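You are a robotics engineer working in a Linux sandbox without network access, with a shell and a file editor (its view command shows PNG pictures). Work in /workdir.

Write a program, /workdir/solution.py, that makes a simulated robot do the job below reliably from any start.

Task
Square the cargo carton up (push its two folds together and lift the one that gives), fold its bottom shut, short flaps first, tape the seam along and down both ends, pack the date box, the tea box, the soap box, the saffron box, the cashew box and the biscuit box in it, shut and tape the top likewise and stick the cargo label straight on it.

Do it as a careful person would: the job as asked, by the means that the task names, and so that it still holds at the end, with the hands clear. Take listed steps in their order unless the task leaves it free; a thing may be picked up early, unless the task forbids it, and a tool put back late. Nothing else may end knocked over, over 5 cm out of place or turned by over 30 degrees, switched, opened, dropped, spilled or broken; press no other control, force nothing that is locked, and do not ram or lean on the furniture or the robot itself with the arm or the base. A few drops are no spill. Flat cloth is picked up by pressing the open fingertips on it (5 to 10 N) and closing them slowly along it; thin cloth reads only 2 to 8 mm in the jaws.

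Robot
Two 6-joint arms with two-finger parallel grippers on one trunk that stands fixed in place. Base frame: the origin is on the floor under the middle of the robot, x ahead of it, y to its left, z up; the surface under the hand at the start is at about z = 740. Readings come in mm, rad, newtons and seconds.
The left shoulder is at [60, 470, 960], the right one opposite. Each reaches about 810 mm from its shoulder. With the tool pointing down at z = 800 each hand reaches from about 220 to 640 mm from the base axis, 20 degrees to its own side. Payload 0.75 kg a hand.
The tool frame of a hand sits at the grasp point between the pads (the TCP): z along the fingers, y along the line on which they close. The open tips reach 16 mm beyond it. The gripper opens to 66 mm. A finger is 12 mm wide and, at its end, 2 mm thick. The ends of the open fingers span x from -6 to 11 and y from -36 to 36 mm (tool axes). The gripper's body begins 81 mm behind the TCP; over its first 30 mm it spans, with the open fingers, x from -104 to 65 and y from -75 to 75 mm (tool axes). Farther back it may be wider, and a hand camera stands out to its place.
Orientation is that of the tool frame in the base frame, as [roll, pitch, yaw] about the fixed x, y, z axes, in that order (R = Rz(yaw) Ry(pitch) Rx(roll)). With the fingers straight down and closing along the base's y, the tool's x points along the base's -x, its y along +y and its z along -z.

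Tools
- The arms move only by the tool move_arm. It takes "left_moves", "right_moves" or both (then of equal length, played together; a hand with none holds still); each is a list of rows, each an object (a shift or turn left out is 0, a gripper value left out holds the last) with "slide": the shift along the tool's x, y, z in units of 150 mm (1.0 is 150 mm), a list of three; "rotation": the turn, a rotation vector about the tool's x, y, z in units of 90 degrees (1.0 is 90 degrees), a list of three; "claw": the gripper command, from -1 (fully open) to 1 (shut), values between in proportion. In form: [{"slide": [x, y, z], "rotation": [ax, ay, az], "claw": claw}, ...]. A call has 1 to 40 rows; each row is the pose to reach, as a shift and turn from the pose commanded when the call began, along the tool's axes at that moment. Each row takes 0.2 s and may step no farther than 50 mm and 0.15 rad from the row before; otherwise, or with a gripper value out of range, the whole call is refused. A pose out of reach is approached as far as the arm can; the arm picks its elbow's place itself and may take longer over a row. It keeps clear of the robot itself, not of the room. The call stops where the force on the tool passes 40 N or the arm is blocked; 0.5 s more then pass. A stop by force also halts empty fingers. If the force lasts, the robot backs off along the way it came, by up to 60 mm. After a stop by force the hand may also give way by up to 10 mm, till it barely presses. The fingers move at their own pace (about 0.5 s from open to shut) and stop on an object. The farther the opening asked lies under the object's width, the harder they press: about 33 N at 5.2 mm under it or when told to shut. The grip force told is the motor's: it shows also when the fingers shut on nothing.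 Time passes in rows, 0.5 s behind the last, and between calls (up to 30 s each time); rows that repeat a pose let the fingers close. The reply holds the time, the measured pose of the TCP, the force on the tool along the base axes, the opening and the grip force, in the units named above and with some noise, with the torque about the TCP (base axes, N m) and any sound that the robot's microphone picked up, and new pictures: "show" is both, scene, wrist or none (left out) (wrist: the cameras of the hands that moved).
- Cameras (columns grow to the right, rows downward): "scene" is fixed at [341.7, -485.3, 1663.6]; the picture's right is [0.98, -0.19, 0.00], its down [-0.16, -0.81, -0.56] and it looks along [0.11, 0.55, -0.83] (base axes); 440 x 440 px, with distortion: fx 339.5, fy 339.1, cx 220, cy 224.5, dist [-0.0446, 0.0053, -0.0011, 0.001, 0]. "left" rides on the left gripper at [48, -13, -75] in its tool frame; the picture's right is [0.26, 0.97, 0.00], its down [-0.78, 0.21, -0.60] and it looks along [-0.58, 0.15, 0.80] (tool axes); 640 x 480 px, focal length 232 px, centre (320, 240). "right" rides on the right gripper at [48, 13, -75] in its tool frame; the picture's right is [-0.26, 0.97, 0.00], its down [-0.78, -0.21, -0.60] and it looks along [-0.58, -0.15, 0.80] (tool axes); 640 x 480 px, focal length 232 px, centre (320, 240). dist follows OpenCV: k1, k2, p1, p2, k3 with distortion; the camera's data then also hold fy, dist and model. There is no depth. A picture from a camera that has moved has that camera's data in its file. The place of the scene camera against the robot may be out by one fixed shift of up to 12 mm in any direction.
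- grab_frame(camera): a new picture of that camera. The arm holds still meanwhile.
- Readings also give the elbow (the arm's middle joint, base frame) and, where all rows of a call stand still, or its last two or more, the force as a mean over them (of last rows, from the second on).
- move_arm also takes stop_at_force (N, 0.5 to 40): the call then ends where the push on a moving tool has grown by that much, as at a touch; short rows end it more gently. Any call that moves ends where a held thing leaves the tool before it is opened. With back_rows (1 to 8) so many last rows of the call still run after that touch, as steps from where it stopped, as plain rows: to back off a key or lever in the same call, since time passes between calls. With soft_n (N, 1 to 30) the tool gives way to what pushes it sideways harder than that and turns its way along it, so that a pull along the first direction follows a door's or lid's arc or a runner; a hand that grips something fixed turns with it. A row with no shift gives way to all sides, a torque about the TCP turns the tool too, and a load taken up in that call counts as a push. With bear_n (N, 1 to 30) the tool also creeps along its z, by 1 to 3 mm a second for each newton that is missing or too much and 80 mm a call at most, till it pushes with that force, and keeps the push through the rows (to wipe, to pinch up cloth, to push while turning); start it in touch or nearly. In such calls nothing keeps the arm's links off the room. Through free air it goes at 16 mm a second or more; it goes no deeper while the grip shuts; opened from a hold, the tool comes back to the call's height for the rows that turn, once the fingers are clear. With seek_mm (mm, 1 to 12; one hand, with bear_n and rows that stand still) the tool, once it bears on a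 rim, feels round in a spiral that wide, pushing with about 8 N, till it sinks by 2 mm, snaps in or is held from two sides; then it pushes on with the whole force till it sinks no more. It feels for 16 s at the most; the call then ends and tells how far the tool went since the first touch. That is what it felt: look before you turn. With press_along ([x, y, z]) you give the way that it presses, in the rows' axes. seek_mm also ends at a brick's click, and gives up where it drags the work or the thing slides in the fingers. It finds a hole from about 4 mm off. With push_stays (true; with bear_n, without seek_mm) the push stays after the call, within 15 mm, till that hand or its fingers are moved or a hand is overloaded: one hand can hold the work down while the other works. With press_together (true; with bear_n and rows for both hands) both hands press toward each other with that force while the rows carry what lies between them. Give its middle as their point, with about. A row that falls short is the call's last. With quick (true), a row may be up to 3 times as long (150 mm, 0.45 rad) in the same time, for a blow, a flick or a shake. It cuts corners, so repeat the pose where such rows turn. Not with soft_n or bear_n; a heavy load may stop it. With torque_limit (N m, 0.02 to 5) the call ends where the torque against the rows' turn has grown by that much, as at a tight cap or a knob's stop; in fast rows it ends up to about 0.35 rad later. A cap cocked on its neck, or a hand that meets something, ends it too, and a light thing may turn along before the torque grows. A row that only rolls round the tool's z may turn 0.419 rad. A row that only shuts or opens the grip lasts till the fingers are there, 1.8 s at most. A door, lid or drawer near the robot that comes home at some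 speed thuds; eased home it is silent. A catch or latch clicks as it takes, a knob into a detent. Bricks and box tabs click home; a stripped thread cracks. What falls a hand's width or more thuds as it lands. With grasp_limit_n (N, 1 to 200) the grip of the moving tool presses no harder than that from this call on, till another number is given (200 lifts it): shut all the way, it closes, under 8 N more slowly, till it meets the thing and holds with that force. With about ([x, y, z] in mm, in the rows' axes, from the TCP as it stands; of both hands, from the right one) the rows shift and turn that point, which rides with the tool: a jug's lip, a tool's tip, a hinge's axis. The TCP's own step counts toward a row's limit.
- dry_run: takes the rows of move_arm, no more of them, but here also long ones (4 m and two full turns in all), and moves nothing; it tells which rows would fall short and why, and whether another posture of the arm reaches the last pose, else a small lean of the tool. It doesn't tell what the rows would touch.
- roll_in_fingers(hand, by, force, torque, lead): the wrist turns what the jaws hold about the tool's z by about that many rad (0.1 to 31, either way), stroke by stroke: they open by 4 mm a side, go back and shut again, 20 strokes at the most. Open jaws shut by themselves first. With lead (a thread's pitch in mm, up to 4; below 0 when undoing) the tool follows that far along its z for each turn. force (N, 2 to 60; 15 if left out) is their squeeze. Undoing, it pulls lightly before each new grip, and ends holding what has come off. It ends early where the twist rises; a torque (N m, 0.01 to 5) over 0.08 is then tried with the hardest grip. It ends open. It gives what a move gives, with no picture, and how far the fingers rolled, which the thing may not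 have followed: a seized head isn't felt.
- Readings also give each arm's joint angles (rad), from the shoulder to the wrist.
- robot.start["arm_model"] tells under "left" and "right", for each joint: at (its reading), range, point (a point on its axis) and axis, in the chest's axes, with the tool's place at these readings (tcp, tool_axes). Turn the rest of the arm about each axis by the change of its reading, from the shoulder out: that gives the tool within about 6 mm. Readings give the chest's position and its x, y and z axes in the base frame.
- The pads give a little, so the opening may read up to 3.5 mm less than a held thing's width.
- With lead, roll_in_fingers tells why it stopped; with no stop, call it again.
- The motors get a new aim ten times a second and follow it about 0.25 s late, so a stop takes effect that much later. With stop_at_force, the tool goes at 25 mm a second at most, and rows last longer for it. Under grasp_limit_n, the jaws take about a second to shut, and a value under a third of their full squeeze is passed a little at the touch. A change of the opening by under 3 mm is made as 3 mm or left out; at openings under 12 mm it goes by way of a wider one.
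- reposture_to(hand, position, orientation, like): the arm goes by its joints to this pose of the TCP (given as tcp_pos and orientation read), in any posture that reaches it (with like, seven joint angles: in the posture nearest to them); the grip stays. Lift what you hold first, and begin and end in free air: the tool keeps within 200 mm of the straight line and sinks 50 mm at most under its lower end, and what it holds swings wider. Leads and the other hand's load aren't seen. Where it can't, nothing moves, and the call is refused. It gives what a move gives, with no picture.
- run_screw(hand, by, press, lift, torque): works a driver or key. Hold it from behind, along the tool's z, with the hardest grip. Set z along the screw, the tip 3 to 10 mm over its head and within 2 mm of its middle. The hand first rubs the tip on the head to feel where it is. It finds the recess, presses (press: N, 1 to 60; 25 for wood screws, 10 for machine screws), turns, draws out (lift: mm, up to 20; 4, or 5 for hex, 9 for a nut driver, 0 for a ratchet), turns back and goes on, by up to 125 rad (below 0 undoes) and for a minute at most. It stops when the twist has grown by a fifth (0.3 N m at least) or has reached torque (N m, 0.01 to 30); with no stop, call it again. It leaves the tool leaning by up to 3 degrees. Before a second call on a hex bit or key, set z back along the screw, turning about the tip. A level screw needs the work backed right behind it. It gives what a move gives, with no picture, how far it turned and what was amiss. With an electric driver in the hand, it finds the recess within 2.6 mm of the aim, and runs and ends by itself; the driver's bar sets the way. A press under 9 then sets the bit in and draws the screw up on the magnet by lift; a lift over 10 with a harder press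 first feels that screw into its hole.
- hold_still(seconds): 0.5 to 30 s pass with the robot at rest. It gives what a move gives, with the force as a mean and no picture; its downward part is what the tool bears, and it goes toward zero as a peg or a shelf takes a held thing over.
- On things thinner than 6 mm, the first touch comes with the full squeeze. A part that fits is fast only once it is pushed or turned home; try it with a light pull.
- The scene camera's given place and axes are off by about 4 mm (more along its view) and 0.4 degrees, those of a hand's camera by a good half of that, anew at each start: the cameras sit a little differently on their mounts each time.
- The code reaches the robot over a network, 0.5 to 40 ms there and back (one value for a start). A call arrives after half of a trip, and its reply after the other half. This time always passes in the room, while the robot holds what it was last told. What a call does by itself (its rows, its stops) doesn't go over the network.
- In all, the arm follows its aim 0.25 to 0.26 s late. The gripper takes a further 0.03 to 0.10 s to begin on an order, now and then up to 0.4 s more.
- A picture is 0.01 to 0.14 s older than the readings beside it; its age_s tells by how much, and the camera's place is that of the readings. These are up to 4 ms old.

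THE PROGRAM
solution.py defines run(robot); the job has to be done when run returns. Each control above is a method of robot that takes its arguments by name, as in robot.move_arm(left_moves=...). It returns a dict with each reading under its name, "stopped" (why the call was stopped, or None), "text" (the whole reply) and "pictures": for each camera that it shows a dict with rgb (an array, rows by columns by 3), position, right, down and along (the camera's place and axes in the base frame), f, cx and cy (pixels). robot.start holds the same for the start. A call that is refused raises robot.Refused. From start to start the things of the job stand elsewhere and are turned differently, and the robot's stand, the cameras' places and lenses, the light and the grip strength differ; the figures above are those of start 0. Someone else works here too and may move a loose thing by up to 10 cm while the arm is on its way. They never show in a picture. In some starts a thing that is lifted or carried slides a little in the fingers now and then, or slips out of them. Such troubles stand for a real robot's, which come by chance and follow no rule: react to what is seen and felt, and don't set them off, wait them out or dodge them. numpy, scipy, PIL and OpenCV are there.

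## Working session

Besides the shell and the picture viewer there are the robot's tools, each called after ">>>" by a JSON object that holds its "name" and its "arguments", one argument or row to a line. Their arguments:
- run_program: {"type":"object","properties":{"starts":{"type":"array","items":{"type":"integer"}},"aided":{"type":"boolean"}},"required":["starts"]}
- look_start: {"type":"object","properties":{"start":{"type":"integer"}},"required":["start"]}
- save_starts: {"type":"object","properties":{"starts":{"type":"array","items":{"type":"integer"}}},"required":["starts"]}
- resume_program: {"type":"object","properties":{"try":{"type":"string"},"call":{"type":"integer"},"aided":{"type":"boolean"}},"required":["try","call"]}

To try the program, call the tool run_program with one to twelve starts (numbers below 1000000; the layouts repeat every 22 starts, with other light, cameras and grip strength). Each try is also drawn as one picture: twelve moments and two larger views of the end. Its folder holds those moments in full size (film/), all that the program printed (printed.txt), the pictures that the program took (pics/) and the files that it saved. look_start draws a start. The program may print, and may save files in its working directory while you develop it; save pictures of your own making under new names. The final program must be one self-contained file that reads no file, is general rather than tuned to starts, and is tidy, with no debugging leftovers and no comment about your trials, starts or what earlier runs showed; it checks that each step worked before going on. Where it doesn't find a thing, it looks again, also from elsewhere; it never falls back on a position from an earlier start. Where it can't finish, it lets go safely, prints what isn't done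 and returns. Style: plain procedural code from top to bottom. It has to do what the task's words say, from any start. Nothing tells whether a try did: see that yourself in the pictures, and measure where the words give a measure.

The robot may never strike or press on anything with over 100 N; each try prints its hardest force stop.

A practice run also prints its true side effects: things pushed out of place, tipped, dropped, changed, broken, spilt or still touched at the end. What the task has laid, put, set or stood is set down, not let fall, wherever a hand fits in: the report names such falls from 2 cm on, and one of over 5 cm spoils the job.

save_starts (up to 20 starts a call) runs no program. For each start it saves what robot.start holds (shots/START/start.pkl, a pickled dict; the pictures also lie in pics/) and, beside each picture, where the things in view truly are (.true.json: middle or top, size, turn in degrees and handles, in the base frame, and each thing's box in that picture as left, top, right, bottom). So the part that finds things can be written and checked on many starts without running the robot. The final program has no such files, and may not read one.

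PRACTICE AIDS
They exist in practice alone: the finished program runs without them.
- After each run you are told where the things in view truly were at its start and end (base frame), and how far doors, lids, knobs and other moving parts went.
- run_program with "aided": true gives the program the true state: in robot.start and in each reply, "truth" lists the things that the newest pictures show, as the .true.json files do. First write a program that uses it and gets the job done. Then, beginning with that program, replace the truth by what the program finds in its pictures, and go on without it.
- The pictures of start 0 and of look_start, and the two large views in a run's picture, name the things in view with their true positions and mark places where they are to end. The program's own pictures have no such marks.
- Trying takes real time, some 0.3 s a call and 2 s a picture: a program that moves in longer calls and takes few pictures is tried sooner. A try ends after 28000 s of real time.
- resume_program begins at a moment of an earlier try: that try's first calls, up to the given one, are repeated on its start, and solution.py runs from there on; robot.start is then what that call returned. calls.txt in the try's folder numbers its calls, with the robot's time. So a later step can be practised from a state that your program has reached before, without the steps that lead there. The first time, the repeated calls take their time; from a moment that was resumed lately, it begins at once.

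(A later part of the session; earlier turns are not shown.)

>>> {"name": "run_program", "arguments": {
  "starts": [202,207,103,139,114,136],
  "aided": true
}}

```text
start 202: the program ran to its end; ended at 1962 s after 798 calls; force stops 0; side effects: none; picture: runs/119_start202/film.png
truly, at the start (base frame, mm): cargo carton middle [420.0, 135.0, 742.0], turned -90.0 degrees; date box middle [324.0, 538.0, 758.0], turned -164.0 degrees; cargo carton inside top [375.0, 135.0, 828.0], turned -90.0 degrees; tea box middle [292.0, 448.0, 760.0], turned 0.0 degrees; soap box middle [536.0, 332.0, 755.0], turned 65.0 degrees; saffron box middle [446.0, 390.0, 751.0], turned 57.0 degrees; cashew box middle [449.0, 533.0, 759.0], turned -35.0 degrees; biscuit box middle [617.0, 482.0, 757.0], turned -31.0 degrees; cargo label middle [320.0, -265.0, 815.0], turned -90.0 degrees; cargo carton back bottom flap middle [326.0, -35.0, 752.0], turned to 0.0 degrees (shut 90.0, open 0.0); cargo carton left bottom flap middle [330.0, 170.0, 749.0], turned to 0.0 degrees (shut 90.0, open 0.0); cargo carton right bottom flap middle [330.0, -70.0, 745.0], turned to -0.0 degrees (shut 90.0, open 0.0); cargo carton left wall middle [420.0, 170.0, 749.0], turned to 2.0 degrees (shut 90.0, open 0.0); cargo carton back wall middle [420.0, -35.0, 752.0], turned to 178.0 degrees (shut 90.0, open 0.0); cargo carton front bottom flap middle [326.0, 135.0, 742.0], turned to 0.0 degrees (shut 90.0, open 0.0); cargo carton right wall middle [420.0, -70.0, 745.0], turned to 2.0 degrees (shut 90.0, open 0.0)
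truly, at the end (base frame, mm): cargo carton middle [353.0, -115.0, 876.0], turned -33.0 degrees; date box middle [324.0, 538.0, 758.0], turned -164.0 degrees; cargo carton inside top [400.0, -42.0, 921.0], turned -33.0 degrees; tea box middle [292.0, 448.0, 760.0], turned 0.0 degrees; soap box middle [536.0, 332.0, 755.0], turned 65.0 degrees; saffron box middle [446.0, 390.0, 751.0], turned 57.0 degrees; cashew box middle [449.0, 533.0, 759.0], turned -35.0 degrees; biscuit box middle [617.0, 482.0, 757.0], turned -31.0 degrees; cargo label middle [320.0, -265.0, 815.0], turned -90.0 degrees; cargo carton right bottom flap middle [470.0, -85.0, 923.0], turned to 90.0 degrees (shut 90.0, open 0.0); cargo carton right wall middle [505.0, -110.0, 876.0], turned to 87.8 degrees (shut 90.0, open 0.0); cargo carton front bottom flap middle [377.0, -78.0, 927.0], turned to 90.2 degrees (shut 90.0, open 0.0); cargo carton back bottom flap middle [429.0, -9.0, 927.0], turned to 90.3 degrees (shut 90.0, open 0.0); cargo carton right top flap middle [505.0, -110.0, 787.0], turned to -0.0 degrees (shut 90.0, open 0.0); label feeder middle [346.0, -265.0, 777.0], turned -90.0 degrees; red tape gun middle [575.0, -372.0, 769.0], turned 79.0 degrees
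truly, parts that move: cargo carton back bottom flap turns from 90 (shut) to 0 (open) degrees: 0 at the start, -2.6 to 90.3 on the way, 90.3 at the end; cargo carton left bottom flap turns from 90 (shut) to 0 (open) degrees: 0 at the start, 0 to 114.4 on the way, 90 at the end; cargo carton right bottom flap turns from 90 (shut) to 0 (open) degrees: -0 at the start, -0 to 108 on the way, 90 at the end; cargo carton left wall turns from 90 (shut) to 0 (open) degrees: 2 at the start, 2 to 104.8 on the way, 87.8 at the end; cargo carton back wall turns from 90 (shut) to 0 (open) degrees: 178 at the start, 45 to 178 on the way, 92.2 at the end; cargo carton front bottom flap turns from 90 (shut) to 0 (open) degrees: 0 at the start, -1.5 to 90.3 on the way, 90.2 at the end; cargo carton right wall turns from 90 (shut) to 0 (open) degrees: 2 at the start, 2 to 135 on the way, 87.8 at the end; cargo carton left top flap turns from 90 (shut) to 0 (open) degrees: 0 at the start, 0 to 0 on the way, 0 at the end

start 207: the program ran to its end; ended at 281 s after 116 calls; force stops 0; side effects: none; picture: runs/119_start207/film.png
truly, at the start (base frame, mm): cargo carton middle [470.0, 135.0, 742.0], turned -90.0 degrees; date box middle [371.0, 329.0, 758.0], turned -19.0 degrees; cargo carton inside top [425.0, 135.0, 828.0], turned -90.0 degrees; tea box middle [377.0, 463.0, 760.0], turned 9.0 degrees; soap box middle [562.0, 521.0, 755.0], turned 177.0 degrees; saffron box middle [665.0, 215.0, 751.0], turned 65.0 degrees; cashew box middle [525.0, 334.0, 759.0], turned -3.0 degrees; biscuit box middle [581.0, 437.0, 757.0], turned 15.0 degrees; cargo label middle [370.0, -265.0, 815.0], turned -90.0 degrees; cargo carton back bottom flap middle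 [376.0, -35.0, 752.0], turned to 0.0 degrees (shut 90.0, open 0.0); cargo carton front bottom flap middle [376.0, 135.0, 742.0], turned to 0.0 degrees (shut 90.0, open 0.0); cargo carton left bottom flap middle [380.0, 170.0, 749.0], turned to 0.0 degrees (shut 90.0, open 0.0); cargo carton back wall middle [470.0, -35.0, 752.0], turned to 178.0 degrees (shut 90.0, open 0.0); cargo carton left wall middle [470.0, 170.0, 749.0], turned to 2.0 degrees (shut 90.0, open 0.0); cargo carton back top flap middle [564.0, -35.0, 752.0], turned to 0.0 degrees (shut 90.0, open 0.0); label feeder middle [396.0, -265.0, 777.0], turned -90.0 degrees
truly, at the end (base frame, mm): cargo carton middle [525.0, 46.0, 742.0], turned -73.0 degrees; date box middle [371.0, 329.0, 758.0], turned -19.0 degrees; cargo carton inside top [482.0, 33.0, 828.0], turned -73.0 degrees; tea box middle [377.0, 463.0, 760.0], turned 9.0 degrees; soap box middle [562.0, 521.0, 755.0], turned 177.0 degrees; saffron box middle [665.0, 215.0, 751.0], turned 65.0 degrees; cashew box middle [525.0, 334.0, 759.0], turned -3.0 degrees; biscuit box middle [581.0, 437.0, 757.0], turned 15.0 degrees; cargo label middle [370.0, -265.0, 815.0], turned -90.0 degrees; label feeder middle [396.0, -265.0, 777.0], turned -90.0 degrees; red tape gun middle [623.0, -371.0, 769.0], turned 80.0 degrees; cargo carton right bottom flap middle [499.0, -176.0, 745.0], turned to 0.6 degrees (shut 90.0, open 0.0); cargo carton back bottom flap middle [485.0, -144.0, 752.0], turned to -0.4 degrees (shut 90.0, open 0.0)
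truly, parts that move: cargo carton back bottom flap turns from 90 (shut) to 0 (open) degrees: 0 at the start, -1.7 to 0 on the way, -0.4 at the end; cargo carton front bottom flap turns from 90 (shut) to 0 (open) degrees: 0 at the start, -0.2 to 1 on the way, 1 at the end; cargo carton left bottom flap turns from 90 (shut) to 0 (open) degrees: 0 at the start, -0.9 to 0.2 on the way, -0.9 at the end; cargo carton back wall turns from 90 (shut) to 0 (open) degrees: 178 at the start, 178 to 178 on the way, 178 at the end; cargo carton left wall turns from 90 (shut) to 0 (open) degrees: 2 at the start, 2 to 2 on the way, 2 at the end; cargo carton back top flap turns from 90 (shut) to 0 (open) degrees: 0 at the start, -0.9 to 0 on the way, -0.9 at the end; cargo carton left top flap turns from 90 (shut) to 0 (open) degrees: 0 at the start, -1.1 to 0 on the way, -0.7 at the end; cargo carton front top flap turns from 90 (shut) to 0 (open) degrees: 0 at the start, 0 to 1.4 on the way, 1 at the end
Stopped, as a pose is out of the right arm's reach. Not done: square, stand, shut1, tape1, flip, pack, slide, shut2, tape2, label, home.

start 103: the program ran to its end; ended at 465 s after 185 calls; force stops 0; side effects: none; picture: runs/119_start103/film.png
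truly, at the start (base frame, mm): cargo carton middle [370.0, 135.0, 742.0], turned -90.0 degrees; date box middle [543.0, 393.0, 758.0], turned -116.0 degrees; cargo carton inside top [325.0, 135.0, 828.0], turned -90.0 degrees; tea box middle [430.0, 392.0, 760.0], turned 12.0 degrees; soap box middle [392.0, 303.0, 755.0], turned -179.0 degrees; saffron box middle [273.0, 359.0, 751.0], turned 15.0 degrees; cashew box middle [484.0, 522.0, 759.0], turned -122.0 degrees; biscuit box middle [263.0, 542.0, 757.0], turned -77.0 degrees; cargo label middle [270.0, -265.0, 815.0], turned -90.0 degrees; cargo carton back bottom flap middle [276.0, -35.0, 752.0], turned to 0.0 degrees (shut 90.0, open 0.0); cargo carton back wall middle [370.0, -35.0, 752.0], turned to 178.0 degrees (shut 90.0, open 0.0); cargo carton front bottom flap middle [276.0, 135.0, 742.0], turned to 0.0 degrees (shut 90.0, open 0.0); cargo carton left bottom flap middle [280.0, 170.0, 749.0], turned to 0.0 degrees (shut 90.0, open 0.0); cargo carton left wall middle [370.0, 170.0, 749.0], turned to 2.0 degrees (shut 90.0, open 0.0); cargo carton back top flap middle [464.0, -35.0, 752.0], turned to 0.0 degrees (shut 90.0, open 0.0); cargo carton front top flap middle [464.0, 135.0, 742.0], turned to 0.0 degrees (shut 90.0, open 0.0)
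truly, at the end (base frame, mm): cargo carton middle [529.0, 56.0, 742.0], turned -100.0 degrees; date box middle [543.0, 393.0, 758.0], turned -116.0 degrees; cargo carton inside top [485.0, 63.0, 828.0], turned -100.0 degrees; tea box middle [430.0, 392.0, 760.0], turned 12.0 degrees; soap box middle [392.0, 303.0, 755.0], turned -179.0 degrees; saffron box middle [273.0, 359.0, 751.0], turned 15.0 degrees; cashew box middle [484.0, 522.0, 759.0], turned -122.0 degrees; biscuit box middle [263.0, 542.0, 757.0], turned -77.0 degrees; cargo label middle [270.0, -265.0, 815.0], turned -90.0 degrees; label feeder middle [296.0, -265.0, 777.0], turned -90.0 degrees; red tape gun middle [525.0, -379.0, 769.0], turned 71.0 degrees; cargo carton right bottom flap middle [406.0, -131.0, 745.0], turned to 0.2 degrees (shut 90.0, open 0.0); cargo carton right wall middle [494.0, -147.0, 745.0], turned to 2.0 degrees (shut 90.0, open 0.0); cargo carton back bottom flap middle [408.0, -96.0, 752.0], turned to -0.0 degrees (shut 90.0, open 0.0)
truly, parts that move: cargo carton back bottom flap turns from 90 (shut) to 0 (open) degrees: 0 at the start, 0 to 0 on the way, -0 at the end; cargo carton back wall turns from 90 (shut) to 0 (open) degrees: 178 at the start, 178 to 178 on the way, 178 at the end; cargo carton front bottom flap turns from 90 (shut) to 0 (open) degrees: 0 at the start, 0 to 0.1 on the way, 0 at the end; cargo carton left bottom flap turns from 90 (shut) to 0 (open) degrees: 0 at the start, 0 to 0 on the way, 0 at the end; cargo carton left wall turns from 90 (shut) to 0 (open) degrees: 2 at the start, 2 to 2 on the way, 2 at the end; cargo carton back top flap turns from 90 (shut) to 0 (open) degrees: 0 at the start, 0 to 0.1 on the way, 0.1 at the end;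 cargo carton front top flap turns from 90 (shut) to 0 (open) degrees: 0 at the start, 0 to 0.1 on the way, 0.1 at the end; cargo carton left top flap turns from 90 (shut) to 0 (open) degrees: 0 at the start, 0 to 0 on the way, 0 at the end
Stopped, as the carton does not stay open. Not done: square, stand, shut1, tape1, flip, pack, slide, shut2, tape2, label, home.

start 139: the program ran to its end; ended at 677 s after 270 calls; force stops 0; side effects: none; picture: runs/119_start139/film.png
truly, at the start (base frame, mm): cargo carton middle [370.0, 135.0, 742.0], turned -90.0 degrees; date box middle [290.0, 411.0, 758.0], turned -66.0 degrees; cargo carton inside top [325.0, 135.0, 828.0], turned -90.0 degrees; tea box middle [267.0, 519.0, 760.0], turned -13.0 degrees; soap box middle [424.0, 399.0, 755.0], turned 39.0 degrees; saffron box middle [404.0, 505.0, 751.0], turned 114.0 degrees; cashew box middle [531.0, 314.0, 759.0], turned 1.0 degrees; biscuit box middle [526.0, 511.0, 757.0], turned 32.0 degrees; cargo label middle [270.0, -265.0, 815.0], turned -90.0 degrees; cargo carton back bottom flap middle [276.0, -35.0, 752.0], turned to 0.0 degrees (shut 90.0, open 0.0); cargo carton front bottom flap middle [276.0, 135.0, 742.0], turned to 0.0 degrees (shut 90.0, open 0.0); cargo carton back wall middle [370.0, -35.0, 752.0], turned to 178.0 degrees (shut 90.0, open 0.0); cargo carton left bottom flap middle [280.0, 170.0, 749.0], turned to 0.0 degrees (shut 90.0, open 0.0); cargo carton left wall middle [370.0, 170.0, 749.0], turned to 2.0 degrees (shut 90.0, open 0.0); cargo carton back top flap middle [464.0, -35.0, 752.0], turned to 0.0 degrees (shut 90.0, open 0.0); cargo carton front top flap middle [464.0, 135.0, 742.0], turned to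 0.0 degrees (shut 90.0, open 0.0)
truly, at the end (base frame, mm): cargo carton middle [332.0, -102.0, 876.0], turned -34.0 degrees; date box middle [290.0, 411.0, 758.0], turned -66.0 degrees; cargo carton inside top [381.0, -30.0, 921.0], turned -34.0 degrees; tea box middle [267.0, 519.0, 760.0], turned -13.0 degrees; soap box middle [424.0, 399.0, 755.0], turned 39.0 degrees; saffron box middle [404.0, 505.0, 751.0], turned 114.0 degrees; cashew box middle [535.0, 314.0, 759.0], turned 0.0 degrees; biscuit box middle [526.0, 511.0, 757.0], turned 32.0 degrees; cargo label middle [270.0, -265.0, 815.0], turned -90.0 degrees; cargo carton right bottom flap middle [449.0, -75.0, 923.0], turned to 90.0 degrees (shut 90.0, open 0.0); cargo carton right wall middle [484.0, -100.0, 876.0], turned to 87.8 degrees (shut 90.0, open 0.0); cargo carton front bottom flap middle [356.0, -66.0, 927.0], turned to 90.2 degrees (shut 90.0, open 0.0); cargo carton back bottom flap middle [411.0, 3.0, 927.0], turned to 90.3 degrees (shut 90.0, open 0.0); cargo carton right top flap middle [484.0, -100.0, 787.0], turned to -0.0 degrees (shut 90.0, open 0.0); cargo carton back wall middle [435.0, 38.0, 876.0], turned to 92.2 degrees (shut 90.0, open 0.0); red tape gun middle [523.0, -376.0, 769.0], turned 82.0 degrees
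truly, parts that move: cargo carton back bottom flap turns from 90 (shut) to 0 (open) degrees: 0 at the start, -2.9 to 90.3 on the way, 90.3 at the end; cargo carton front bottom flap turns from 90 (shut) to 0 (open) degrees: 0 at the start, -1.5 to 90.3 on the way, 90.2 at the end; cargo carton back wall turns from 90 (shut) to 0 (open) degrees: 178 at the start, 45 to 178 on the way, 92.2 at the end; cargo carton left bottom flap turns from 90 (shut) to 0 (open) degrees: 0 at the start, 0 to 110.5 on the way, 90 at the end; cargo carton left wall turns from 90 (shut) to 0 (open) degrees: 2 at the start, 2 to 108.2 on the way, 87.8 at the end; cargo carton back top flap turns from 90 (shut) to 0 (open) degrees: 0 at the start, -3.4 to 1.6 on the way, 1.5 at the end; cargo carton front top flap turns from 90 (shut) to 0 (open) degrees: 0 at the start, 0 to 4.1 on the way, 0.6 at the end; cargo carton left top flap turns from 90 (shut) to 0 (open) degrees: 0 at the start, 0 to 0 on the way, 0 at the end

start 114: the program ran to its end; ended at 682 s after 257 calls; force stops 0; side effects: none; picture: runs/119_start114/film.png
truly, at the start (base frame, mm): cargo carton middle [420.0, 135.0, 742.0], turned -90.0 degrees; date box middle [324.0, 538.0, 758.0], turned -164.0 degrees; cargo carton inside top [375.0, 135.0, 828.0], turned -90.0 degrees; tea box middle [292.0, 448.0, 760.0], turned 0.0 degrees; soap box middle [536.0, 332.0, 755.0], turned 65.0 degrees; saffron box middle [446.0, 390.0, 751.0], turned 57.0 degrees; cashew box middle [449.0, 533.0, 759.0], turned -35.0 degrees; biscuit box middle [617.0, 482.0, 757.0], turned -31.0 degrees; cargo label middle [320.0, -265.0, 815.0], turned -90.0 degrees; cargo carton back bottom flap middle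 [326.0, -35.0, 752.0], turned to 0.0 degrees (shut 90.0, open 0.0); cargo carton front bottom flap middle [326.0, 135.0, 742.0], turned to 0.0 degrees (shut 90.0, open 0.0); cargo carton back wall middle [420.0, -35.0, 752.0], turned to 178.0 degrees (shut 90.0, open 0.0); cargo carton left bottom flap middle [330.0, 170.0, 749.0], turned to 0.0 degrees (shut 90.0, open 0.0); cargo carton left wall middle [420.0, 170.0, 749.0], turned to 2.0 degrees (shut 90.0, open 0.0); cargo carton back top flap middle [514.0, -35.0, 752.0], turned to 0.0 degrees (shut 90.0, open 0.0); cargo carton front top flap middle [514.0, 135.0, 742.0], turned to 0.0 degrees (shut 90.0, open 0.0)
truly, at the end (base frame, mm): cargo carton middle [353.0, -105.0, 876.0], turned -33.0 degrees; date box middle [324.0, 538.0, 758.0], turned -164.0 degrees; cargo carton inside top [401.0, -32.0, 921.0], turned -33.0 degrees; tea box middle [292.0, 448.0, 760.0], turned 0.0 degrees; soap box middle [536.0, 332.0, 755.0], turned 65.0 degrees; saffron box middle [446.0, 390.0, 751.0], turned 57.0 degrees; cashew box middle [449.0, 533.0, 759.0], turned -35.0 degrees; biscuit box middle [617.0, 482.0, 757.0], turned -31.0 degrees; cargo label middle [320.0, -265.0, 815.0], turned -90.0 degrees; cargo carton right bottom flap middle [469.0, -76.0, 923.0], turned to 90.0 degrees (shut 90.0, open 0.0); cargo carton right wall middle [505.0, -100.0, 876.0], turned to 88.5 degrees (shut 90.0, open 0.0); cargo carton front bottom flap middle [377.0, -68.0, 927.0], turned to 90.2 degrees (shut 90.0, open 0.0); cargo carton back bottom flap middle [429.0, 2.0, 927.0], turned to 90.3 degrees (shut 90.0, open 0.0); cargo carton right top flap middle [505.0, -101.0, 787.0], turned to -0.0 degrees (shut 90.0,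 open 0.0); cargo carton back wall middle [453.0, 38.0, 876.0], turned to 91.5 degrees (shut 90.0, open 0.0); cargo carton left bottom flap middle [337.0, 9.0, 923.0], turned to 90.0 degrees (shut 90.0, open 0.0)
truly, parts that move: cargo carton back bottom flap turns from 90 (shut) to 0 (open) degrees: 0 at the start, -2.6 to 90.3 on the way, 90.3 at the end; cargo carton front bottom flap turns from 90 (shut) to 0 (open) degrees: 0 at the start, -1.5 to 90.3 on the way, 90.2 at the end; cargo carton back wall turns from 90 (shut) to 0 (open) degrees: 178 at the start, 45 to 178 on the way, 91.5 at the end; cargo carton left bottom flap turns from 90 (shut) to 0 (open) degrees: 0 at the start, 0 to 112.5 on the way, 90 at the end; cargo carton left wall turns from 90 (shut) to 0 (open) degrees: 2 at the start, 2 to 135 on the way, 88.5 at the end; cargo carton back top flap turns from 90 (shut) to 0 (open) degrees: 0 at the start, -2.1 to 0.5 on the way, 0.5 at the end; cargo carton front top flap turns from 90 (shut) to 0 (open) degrees: 0 at the start, 0 to 3.8 on the way, 1.8 at the end; cargo carton left top flap turns from 90 (shut) to 0 (open) degrees: 0 at the start, 0 to 0 on the way, 0 at the end

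start 136: the program ran to its end; ended at 649 s after 254 calls; force stops 0; side effects: none; picture: runs/119_start136/film.png
truly, at the start (base frame, mm): cargo carton middle [420.0, 135.0, 742.0], turned -90.0 degrees; date box middle [324.0, 538.0, 758.0], turned -164.0 degrees; cargo carton inside top [375.0, 135.0, 828.0], turned -90.0 degrees; tea box middle [292.0, 448.0, 760.0], turned 0.0 degrees; soap box middle [536.0, 332.0, 755.0], turned 65.0 degrees; saffron box middle [446.0, 390.0, 751.0], turned 57.0 degrees; cashew box middle [449.0, 533.0, 759.0], turned -35.0 degrees; biscuit box middle [617.0, 482.0, 757.0], turned -31.0 degrees; cargo label middle [320.0, -265.0, 815.0], turned -90.0 degrees; cargo carton back bottom flap middle [326.0, -35.0, 752.0], turned to 0.0 degrees (shut 90.0, open 0.0); cargo carton back wall middle [420.0, -35.0, 752.0], turned to 178.0 degrees (shut 90.0, open 0.0); cargo carton front bottom flap middle [326.0, 135.0, 742.0], turned to 0.0 degrees (shut 90.0, open 0.0); cargo carton left bottom flap middle [330.0, 170.0, 749.0], turned to 0.0 degrees (shut 90.0, open 0.0); cargo carton left wall middle [420.0, 170.0, 749.0], turned to 2.0 degrees (shut 90.0, open 0.0); cargo carton back top flap middle [514.0, -35.0, 752.0], turned to 0.0 degrees (shut 90.0, open 0.0); label feeder middle [346.0, -265.0, 777.0], turned -90.0 degrees
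truly, at the end (base frame, mm): cargo carton middle [351.0, -110.0, 876.0], turned -36.0 degrees; date box middle [324.0, 538.0, 758.0], turned -164.0 degrees; cargo carton inside top [401.0, -40.0, 921.0], turned -36.0 degrees; tea box middle [292.0, 448.0, 760.0], turned 0.0 degrees; soap box middle [536.0, 332.0, 755.0], turned 65.0 degrees; saffron box middle [446.0, 390.0, 751.0], turned 57.0 degrees; cashew box middle [449.0, 533.0, 759.0], turned -35.0 degrees; biscuit box middle [617.0, 482.0, 757.0], turned -31.0 degrees; cargo label middle [320.0, -265.0, 815.0], turned -90.0 degrees; cargo carton right bottom flap middle [469.0, -86.0, 923.0], turned to 90.0 degrees (shut 90.0, open 0.0); cargo carton right wall middle [503.0, -112.0, 876.0], turned to 87.9 degrees (shut 90.0, open 0.0); cargo carton front bottom flap middle [376.0, -75.0, 927.0], turned to 90.2 degrees (shut 90.0, open 0.0); cargo carton right top flap middle [503.0, -112.0, 787.0], turned to -0.0 degrees (shut 90.0, open 0.0); cargo carton back bottom flap middle [432.0, -8.0, 927.0], turned to 90.3 degrees (shut 90.0, open 0.0); label feeder middle [346.0, -265.0, 777.0], turned -90.0 degrees; red tape gun middle [573.0, -375.0, 769.0], turned 82.0 degrees
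truly, parts that move: cargo carton back bottom flap turns from 90 (shut) to 0 (open) degrees: 0 at the start, -2.6 to 90.3 on the way, 90.3 at the end; cargo carton back wall turns from 90 (shut) to 0 (open) degrees: 178 at the start, 45 to 178 on the way, 92.1 at the end; cargo carton front bottom flap turns from 90 (shut) to 0 (open) degrees: 0 at the start, -1.5 to 90.3 on the way, 90.2 at the end; cargo carton left bottom flap turns from 90 (shut) to 0 (open) degrees: 0 at the start, 0 to 110 on the way, 90 at the end; cargo carton left wall turns from 90 (shut) to 0 (open) degrees: 2 at the start, 2 to 135 on the way, 87.9 at the end; cargo carton back top flap turns from 90 (shut) to 0 (open) degrees: 0 at the start, -2.5 to 0.6 on the way, 0.5 at the end; cargo carton left top flap turns from 90 (shut) to 0 (open) degrees: 0 at the start, 0 to 0 on the way, 0 at the end; cargo carton front top flap turns from 90 (shut) to 0 (open) degrees: 0 at the start, 0 to 4.3 on the way, 1.5 at the end
```

```bash
cd /workdir; for s in 207 103; do echo "## $s"; cut -c1-200 runs/119_start$s/out.txt | head -70; done
```

```text
## 207
0 == survey 0 s
38 gauge [-3.9 -4.8  0. ]
51 locate gun lie 0 [ 630.4 -329.8   80. ] off inf err [ 6.8  3.7 -0. ] calls 0
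54 locate saffron lie 0 [666.1 222.2  65.8] off inf err [-2.8  2.3  0.8] calls 2
54 == square 120 s
54 drag carton [473.9 139.8   0.5] [480. 130.  12.]
66 locate carton lie 0 [472.6 130.1  10.7] off 7 err [-0.3  0.3 -0.3] calls 0
71 see open_tube [489.1  45.7 746.1] 101 skew 88 [] moved 1 err [-0.2 -0.8 -0.2] 0.1 true wall [2.0] tilt 0 
79 !! square/open_tube:1214 stopped in row 12 (right hand): the arm was blocked (hand on something outside); the commanded pose is now the measured one 
80 !! square/open_tube:1216 stopped in row 20 (right hand): the arm was blocked; the commanded pose is now the measured one 
81 !! square/open_tube:1217 stopped in row 19 (right hand): the arm was blocked; the commanded pose is now the measured one 
89 see open_tube [525.    4.  771.5] 105 skew 71 [] moved 61 err [ -0.1  -3.4 -21.2] 0.3 true wall [2.0] tilt 9 
94 see open_tube [524.7   7.8 772.7] 105 skew 70 [] moved 4 err [ -0.5  -0.1 -21.2] 0.4 true wall [2.0] tilt 9 
99 !! square/open_tube:1214 stopped in row 40 (right hand): the arm was blocked (hand on something outside); the commanded pose is now the measured one 
100 !! square/open_tube:1216 stopped in row 14 (right hand): the arm was blocked; the commanded pose is now the measured one 
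109 see open_tube [555.6 -30.9 747.2] 107 skew 88 [] moved 56 err [ 1.3 -0.7 -0.2] 0.4 true wall [2.0] tilt 0 
110 NEED open_tube/travel/need:2118 a pose is out of the right arm's reach
116 == end 281 s, cpu 47
## 103
0 == survey 0 s
38 gauge [ 1.5 -1.1  0. ]
51 locate gun lie 0 [ 528.6 -332.1   80.7] off inf err [11.9  5.2  0.7] calls 0
52 == square 122 s
52 drag carton [368.5 136.1   0.4] [480. 130.   0.]
64 locate carton lie 0 [480.8 129.9  -0.1] off 1 err [112.3  -6.2  -0.1] calls 0
69 see open_tube [482.9  41.4 746. ] 90 skew 88 [] moved 4 err [ 5.1  0.2 -0.2] 0.2 true wall [2.0] tilt 0 
87 see open_tube [478.9   3.2 745.9] 92 skew 88 [] moved 38 err [ 1.2 -0.  -0.2] 0.5 true wall [2.0] tilt 0 
92 see open_tube [482.1   3.8 745.9] 91 skew 88 [] moved 3 err [ 5.4  0.6 -0.2] -0.2 true wall [2.0] tilt 0 
110 see open_tube [493.6  -8.9 745.8] 87 skew 88 [] moved 17 err [ 2.9 -0.1 -0.2] 0.5 true wall [2.0] tilt 0 
115 see open_tube [494.7  -4.5 744.5] 88 skew 89 [] moved 5 err [ 2.6  4.3 -0.2] 1.3 true wall [2.0] tilt 0 
133 see open_tube [509.  -21.4 745.6] 83 skew 89 [] moved 22 err [ 2.5 -0.2 -0.2] 0.6 true wall [2.0] tilt 0 
138 see open_tube [513.1 -17.1 743.8] 83 skew 90 [] moved 6 err [ 5.4  4.2 -0.2] 1.4 true wall [2.0] tilt 0 
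156 see open_tube [513.6 -23.8 745.5] 82 skew 89 [] moved 7 err [ 3.1  0.2 -0.2] 0.9 true wall [2.0] tilt 0 
161 see open_tube [516.8 -19.4 743.9] 83 skew 90 [] moved 6 err [ 4.9  4.8 -0.2] 1.9 true wall [2.0] tilt 0 
179 see open_tube [517.2 -27.3 745.6] 81 skew 89 [] moved 8 err [ 3.5 -0.6 -0.2] 0.7 true wall [2.0] tilt 0 
179 NEED square/need:2118 the carton does not stay open
185 == end 465 s, cpu 71
```

```bash
cd /workdir; cat src/p3.py | sed -n 1,135p | sed -n 1,200p >/dev/null; sed -n 892,1022p solution.py; sed -n 1067,1310p solution.py
```

```text
def beside(place, x, y, z):
    """A point given from a place on the table."""
    return np.array([place[0], place[1], TABLE]) + rz(place[2]) @ [x, y, z]


def blocks_of(name, place):
    lie = LIE.get(name, 0)
    if name == 'gun':
        return placed(gun_blocks(HANDLE + ROLL[::3] + NOSE, lie), place)
    return placed(THINGS[name][lie][0] + (FEEDER if name == 'label' else []), place)


def note_place(name, place):
    PLACE[name], ROOM[name] = np.array(place[:3], float), blocks_of(name, place)


def note_carton(**news):
    CARTON.update(news)
    ROOM['carton'] = carton_blocks(**CARTON)


def calibrate():
    """Work out the offsets of joints and cameras from views of the flat carton."""
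    def offsets(values):
        return {'left': values[3:15], 'right': values[15:27], 'scene': values[27:]}

    flat = blocks, _, _, masks, _ = THINGS['carton'][0]
    for hand in HANDS[::-1]:
        park(hand)
    for _ in range(3):
        views = shoot('scene')
        for hand in HANDS:
            for stance in STANCES:
                play({hand: route(hand, np.array(stance, float), 66)}, {hand: 66}, free=True)
                views += shoot(hand)
            park(hand)
        place = find(views[:1], *flat, find(views[:1], *flat)[1])[1]
        before, after = (find(scene, *flat, place)[1] for scene in (views[:1], shoot('scene')))
        if norm(after - before) > 5:
            continue
        values = fit(views, lambda v: placed(blocks, v), np.r_[place, np.zeros(30)], [30, 30, 6] + 2 * HAND_DOUBT + SCENE_DOUBT,
                     masks, (60, 40, 25, 10, 4, 3), 12.0, lambda v: [camera(view, offsets(v)) for view in views])
        CAL.update(offsets(values))
        for hand in HANDS:
            resync(hand)
        if all(agreement([view for view in views if view['name'] == name], placed(blocks, values), masks) > 0.75 for name in CAL):
            note_place('carton', values)
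            return
    need(False, 'the views of the flat carton do not agree')


def sweep(hand, variant=0):
    """Views of the hand's half of the table."""
    views = []
    for x in (260, 440, 620):
        spot = np.array([x, -MIRROR[hand] * (380, 200, 520)[variant], TABLE])
        views += look(hand, spot + [(320 - x) * 0.6, 0, 340], spot, (0, 1, 0))
    return views


def look_at(hand, name, place):
    """A near view of a thing from above."""
    spot = np.mean([c for c, _, _ in blocks_of(name, place)[:2]], 0)
    towards = (SHOULDER[hand] - spot) * [0.2, 0.2, 0]
    return look(hand, spot + towards + (260 if name == 'gun' else 210) * UP, spot, rz(place[2])[:, 0])


def recognise(name, views, near):
    """Score, place and lie of a thing in the views."""
    others = [b for other in THINGS if other != name and other in PLACE for b in ROOM.get(other, ())]
    best = find(views, *THINGS[name][0], near, others) + (0,)
    for lie in range(1, len(THINGS[name])):
        if best[0] < 0.8:
            score, place = find(views, *THINGS[name][lie], near, others)
            best = max(best, (score - 0.05, place, lie), key=lambda x: x[0])
    return best


def locate(name, hand, views=()):
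    """Find a thing in the views or, if they are unclear or show it tipped over, in new ones. Tells how far it was off."""
    known, lay = PLACE.get(name), LIE.get(name, 0)
    score, place, lie = recognise(name, views, known)
    finds = [(score if lie == lay else min(score, 0.5), place, lie)]
    for attempt in range(6):
        score, place, LIE[name] = finds[-1]
        if score > 0.6:
            break
        views = sweep(hand, attempt // 2) + shoot('scene') if attempt % 2 else look_at(hand, name, place)
        finds.append(recognise(name, views, known if attempt % 2 else place))
    score, place, LIE[name] = max(finds, key=lambda x: x[0])
    need(score > 0.42, 'the %s is nowhere to be seen' % name)
    if known is not None:
        place[2] = known[2] + wrap(place[2] - known[2], 180 if name in BOXES else 360)
    note_place(name, place)
    return np.inf if known is None or LIE[name] != lay else norm(place - known)


def come_over(name, paths, gap, leeway=13):
    """Bring the hands to the starts of their paths and look again. Tells whether the thing still lies where it was."""
    for hand, path in paths.items():
        travel(hand, *path, gap=gap)
    hover = aim_of(hand)
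    if locate(name, hand, shoot('scene', *paths)) > leeway:
        return False
    PLACE.setdefault(name + ' at first', PLACE[name])
    if aim_of(hand) is not hover:
        travel(hand, *path, gap=gap)
    return missed(hand) < 15


def survey():
    for hand in HANDS:
        ARM[hand] = {}
        carry(hand)
        resync(hand)
    ROOM['table'] = [block((700, 0, TABLE - 20), np.eye(3), (500, 900, 20))]
    ROOM['unseen'] = [block((700, 0, TABLE), np.eye(3), (500, 900, 80))]
    ROOM['leaflet'] = [block((900, 0, TABLE), np.eye(3), (240, 340, 270))]
    calibrate()
    views = sweep('left') + sweep('right') + shoot('scene')
    by_the_wall = search(views, [(LEAFLET, lambda view: colour(view, 'white'))], range(-25, 26, 5), (720, 0), (140, 400))
    score, place = find(views, *THINGS['leaflet'][0], by_the_wall)
    if score > 0.35:
        note_place('leaflet', place)
    for name in ('gun', 'label'):
        locate(name, 'right', views)
    park('right')
    for name in BOXES:
        locate(name, 'left', views)
    del ROOM['unseen']



def lack_of_room(hand, poses, gap, without=(), wanted=12):
    """How badly the poses suit an arm: zero if it follows them at ease and keeps clear of the room."""
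    run = best_run(hand, poses)[1]
    if run is None:
        return 1000.0
    stretch = max(norm(turn_of(pose[1].T @ eased(hand, pose)[1])) for pose in poses)
    return strain(run) + 2 * stretch + sum(max(0, wanted - room_for(hand, q, gap, without + HANDS)) for q in run)


def crowding(blocks, wanted=15, own='carton'):
    """By how much the blocks of a thing come too near to the other things."""
    others = BEAM + [b for name, thing in ROOM.items() if name not in (own, 'table') for b in thing]
    return max(0, wanted - min(distances(points_of(a, (-1, 1), 3), b).min() for a, b in ((blocks, others), (others, blocks))))


# ---------------------------------------------------------------- squaring the carton and standing it up

ON_FLAPS, ON_BOTTOM = TABLE + 136.8, TABLE + 52.5   # the height of the carton's middle
WORK_PLACE, PACK_PLACE = (399, -40, 146), (398, 10, 90)


def drag(name, goal, spots, force, gap=66, rise=0):
    """Slide a thing over the table; spots tells where the fingertips press on it or, with no force, push at it as they rise."""
    start = PLACE[name]

    def press(hand, slant, share, lift=0, push=0):
        way = beside(start, *spots[hand]) - SHOULDER[hand]
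        place = start + (goal - start) * share
        axes = tilted(atan2(way[1], way[0]) + (place[2] - start[2]) / 2 + slant[1], slant[0])
        pull = unit(beside(goal, *spots[hand]) - beside(start, *spots[hand])) * min(share, 0.4)
        return at(beside(place, *spots[hand]) + (lift + rise * share) * UP, axes, TIP, push * (pull - UP))

    def cost(hand, slant):
        poses = [press(hand, slant, 0, 50)] + [press(hand, slant, share) for share in (0, 0.25, 0.5, 0.75, 1)]
        off_pads = 2 * max(0, slant[0] - 35) if name in BOXES else max(0, slant[0] - 52) / 2
        return slant[0] / 50 + off_pads + abs(slant[1]) / 10 + lack_of_room(hand, poses, gap, (name, 'table'))

    choices = [(tilt, swing) for tilt in range(10, 71, 5) for swing in (0, -20, 20)]
    slants = {hand: min(choices, key=lambda slant: cost(hand, slant)) for hand in spots}

    def station(*where):
        return {hand: press(hand, slants[hand], *where) for hand in spots}

    if not come_over(name, {hand: [station(0, 50)[hand], station(0)[hand], station(1)[hand]] for hand in spots}, gap, 25):
        return
    start = PLACE[name]
    if name not in BOXES:
        glide_both([station(0, 12)], free=True)
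    elif not feel_to('left', station(0, 4)['left'], 15, free=True):
        return draw_back('left')
    glide_both([station(0), station(0, 0, force)], step=5)
    glide_both([station(0.5, 0, force), station(1, 0, force), station(1), station(1, 12)], step=8)
    glide_both([station(1, 70)], step=20, free=True)
    note_place(name, goal)
    locate(name, list(spots)[-1], shoot('scene', *spots))


def better_place(name, near, cost, turns):
    """The place, not far from near and with a clear way from there, at which a thing costs least to take."""
    def total(goal):
        swing = abs(goal[2] - near[2])
        way = [(near + (goal - near) * [share, share, 0], 4) for share in (0.3, 0.6, 1)]
        way += [(np.r_[goal[:2], angle], 20) for angle in np.linspace(goal[2], near[2], math.ceil(swing / 25), endpoint=False)]
        return cost(goal) + swing / 10 + 2 * sum(crowding(blocks_of(name, place), wanted, name) for place, wanted in way)

    return cheapest([near + [x, y, angle] for x in range(-200, 101, 20) for y in range(-120, 121, 20) for angle in turns], near, total, 25)


def left_fold(place, y, z, push=NO_PUSH, tilt=28):
    """Shut fingertips beside the lying carton's left fold."""
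    return at(beside(place, 0, 125 + y, z), tilted(place[2] - 90, tilt, -90), TIP, rz(place[2]) @ push)


def right_fold(place, angle, y=0, z=0, push=NO_PUSH):
    """Shut fingertips in the right fold when its wall has risen by angle."""
    point = beside(place, 0, y - 120 - 170 * cos(angle), z + 1.5 + 170 * sin(angle))
    return at(point, tilted(place[2] + 90, np.interp(angle, [0, 90, 140], [26, 42, 36]), 90), TIP, rz(place[2]) @ push)


def pinch(middle, axes, skew, back=0):
    """The left hand's hold on the long bottom flap of side 3."""
    return at(middle + axes @ (side_of(skew, 3)[0] + 112 * UP), axes @ frame((-sin(18), 0, -cos(18)), (1, 0, 0)), (2, 0, back))


def in_the_middle(place):
    """Where the open carton gets to when it is pushed sideways to the middle of the table."""
    return np.r_[beside(place, 0, min(0, 10 - place[1]), 0)[:2], place[2]]


def squaring_cost(place):
    middle = in_the_middle(place)
    arc = [right_fold(place, 0, -16), right_fold(place, 45), right_fold(place, 88), right_fold(middle, 88), right_fold(middle, 138)]
    cost = crowding(placed(flat_blocks(FLAT_SKEW), place), 10) + crowding(placed(flat_blocks(-45), middle), 10)
    cost += lack_of_room('left', [left_fold(place, 3, 0), left_fold(place, -15, 52, tilt=50)], 0, ('carton', 'table'))
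    cost += lack_of_room('right', arc, 0, ('carton', 'table'))
    return cost + lack_of_room('left', [pinch(*lying(*middle, 0), back) for back in (60, 0)], 36, ('carton',), 16)


def make_room():
    """Slide the flat carton to where both folds can be got at and it can be opened past square."""
    for _ in range(3):
        start = PLACE['carton']
        places = [start] + [np.array([x, y, a], float) for x in range(420, 541, 20) for y in range(50, 171, 20) for a in (-12, 0, 12)]
        costs = [squaring_cost(place) + norm(place - start) / 40 for place in places]
        goal = places[int(np.argmin(costs))]
        if costs[0] < min(costs) + 3 or norm(goal - start) < 8:
            return
        drag('carton', goal, {'left': (0, 60, 9), 'right': (0, -210, 13)}, 6)


def table_under(hand, pose):
    """Press on the table at a pose and tell by how much the hand's height reads too high there."""
    glide(hand, moved(pose, 8 * UP), step=10, free=True)
    glide(hand, pose, pose[:2] + (-5 * UP,), step=3)
    return pose_of(hand)[0][2] - pose[0][2]


def open_tube(higher):
    """Push the folds together till the right one gives, lift it and fold the carton over past square."""
    place, start = PLACE['carton'], max(2, 90 - CARTON['skew'])
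    flat = start < 8
    arc = [right_fold(place, a) for a in np.linspace(start, 88, 5)] + [right_fold(in_the_middle(place), a) for a in (88, 113, 138)]
    travel('left', left_fold(place, 3, 50), left_fold(place, 3, 0), left_fold(in_the_middle(place), 0, 52, tilt=50), gap=0)
    travel('right', right_fold(place, start, -22, 50), *arc, gap=0)
    see_carton(lies=True)
    if norm(PLACE['carton'] - place) > 8:
        return
    place = PLACE['carton']
    low = table_under('left', left_fold(place, 3, 0))
    high = higher + (table_under('right', right_fold(place, 0, -16, -1.5)) if flat else 0)
    glide('right', right_fold(place, start, -16, high + 4 * flat), step=4)
    glide('right', right_fold(place, start, -10, high), step=3, free=True)
    place = np.r_[beside(place, 0, 4, 0)[:2], place[2]]

    def squeeze(angle, force):
        way = unit([0, 240 + 170 * cos(angle), -170 * sin(angle)])
        return {'left': left_fold(place, -1, low, -force * way - 3 * UP),
                'right': right_fold(place, angle, -2, high * max(0, 1 - angle / 30), force * way)}

    def prop(angle, down):
        return {'left': left_fold(place, -2 - 52 * cos(angle) / sin(angle), 52, (0, -3, 0), 50),
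                'right': right_fold(place, angle, -2, push=(0, 3, -down))}

    ramp_up = ((2, 0), (2, 6), (2, 14), (8, 18), (14, 18), (20, 15), (30, 12), (45, 8), (60, 6), (68, 5))
    rising = [squeeze(angle, force) for angle, force in ramp_up if angle >= start]
    glide_both([squeeze(start, 0), *rising, prop(74, 3), prop(84, 3)], step=5)
    place = in_the_middle(place)
    glide_both([prop(84, 3), prop(96, 8)], step=8)
    glide_both([{'left': left_fold(place, 40, 70, tilt=50), 'right': right_fold(place, 100, push=-8 * UP)}], step=6)
    glide('left', left_fold(place, 90, 150), left_fold(place, 205, 200), step=20, free=True)
    glide('right', *[right_fold(place, angle, push=-np.interp(angle, [100, 125], [8, 3]) * UP) for angle in range(102, 139, 6)], step=6)
    wait(6)
    glide('right', *[right_fold(place, angle, z=(138 - angle) / 4) for angle in range(130, 79, -10)], step=8)
    glide('right', right_fold(place, 80, -50, 70), step=20, free=True)
    PLACE['carton'] = place
    note_carton(skew=5)
    see_carton(lies=True)


def square():
    make_room()
    note_carton(**dict(zip(('middle', 'axes', 'skew'), lying(*PLACE['carton'], FLAT_SKEW))), upper=(0,) * 4, lower=(0,) * 4)
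    for higher in (0, 0, 2, -2, 4):
        open_tube(higher)
        if abs(CARTON['skew']) < 15:
            return
    need(False, 'the carton does not stay open')


def find_fallen_carton():
    """See whether the carton has come to lie or to stand, and where."""
    park('left')
    views = shoot('scene') + look('left', CARTON['middle'] + [-80, 180, 330], CARTON['middle'])
    on_side = find(views, flat_blocks(5), ('brown',), 0.14, card_in_room, range(-80, 81, 5))
    on_flaps = find(views, carton_blocks((ON_FLAPS - TABLE) * UP, np.eye(3), 5), ('brown',), 0.14, card_in_room, range(55, 235, 5))
    place = PLACE['carton'] = max(on_side, on_flaps, key=lambda x: x[0])[1]
    note_carton(middle=np.r_[place[:2], ON_FLAPS], axes=rz(place[2]), skew=5)
    see_carton(lies=on_side[0] > on_flaps[0])


def carry_by_flap(goal, lift):
    """Take the open carton by a flap and stand it at goal with its bottom up."""
    skew = CARTON['skew']
    start, end = at(CARTON['middle'], CARTON['axes']), at(np.r_[goal[:2], ON_FLAPS], rz(goal[2]))
    way = [between(moved(start, lift * UP), moved(end, min(lift, 55) * UP), k / 8) for k in range(9)]
    poses = [pinch(*pose[:2], skew) for pose in [start] + way + [end]]
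    hover = pinch(*start[:2], skew, 60)
    travel('left', hover, *poses, gap=36)
    see_carton(lies=start[1][2, 2] < 0.5)
    if norm(CARTON['middle'] - start[0]) > 15:
        return
    poses[0] = pinch(CARTON['middle'], CARTON['axes'], CARTON['skew'])
    settle('left')
    glide('left', poses[0])
    grip('left', 0)
    if gap_of('left') < 0.4:
        grip('left', 36)
        glide('left', hover)
        return
    ARM['left']['taken'] = poses[0]
    carry('left', [(0, 0, 0, 1)], 1.3, (0, -87, 112))
    held = glide('left', *poses[1:-1], step=10) and glide('left', moved(poses[-1], 10 * UP), step=8)
    carry('left')
    if held:
        glide('left', moved(poses[-1], -2 * UP), step=4)
    grip('left', 36)
    glide('left', moved(aim_of('left'), -60 * aim_of('left')[1][:, 2]), free=True)
    note_carton(middle=end[0], axes=end[1])
    if held:
        see_carton()
    else:
        find_fallen_carton()


def off_from(goal):
    """How far the carton is from a place; a degree counts as 3 mm."""
    return norm(np.r_[CARTON['middle'][:2] - goal[:2], 3 * wrap(heading(CARTON['axes']) - goal[2])])


def free_place(x, y, angle):
    """The place near x, y at which the standing carton keeps clear of the other things."""
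    places = [np.array([x + dx, y + dy, angle], float) for dx in (0, -10, 10, 20) for dy in range(-40, 61, 10)]
    return min(places, key=lambda place: norm(place - [x, y, angle]) / 4
               + crowding(carton_blocks(np.r_[place[:2], ON_FLAPS], rz(angle), 0), 22))


def stand_up():
    goal = free_place(*WORK_PLACE)
    park('right')
    for _ in range(5):
        stands = CARTON['axes'][2, 2] > 0.5
        if stands and off_from(goal) < 16:
            return
        carry_by_flap(goal, 15 if stands else 90)
    need(False, 'the carton does not stand where it can be worked on')


# ---------------------------------------------------------------- folding the flaps

DOWN = np.diag([1.0, -1, -1])
```

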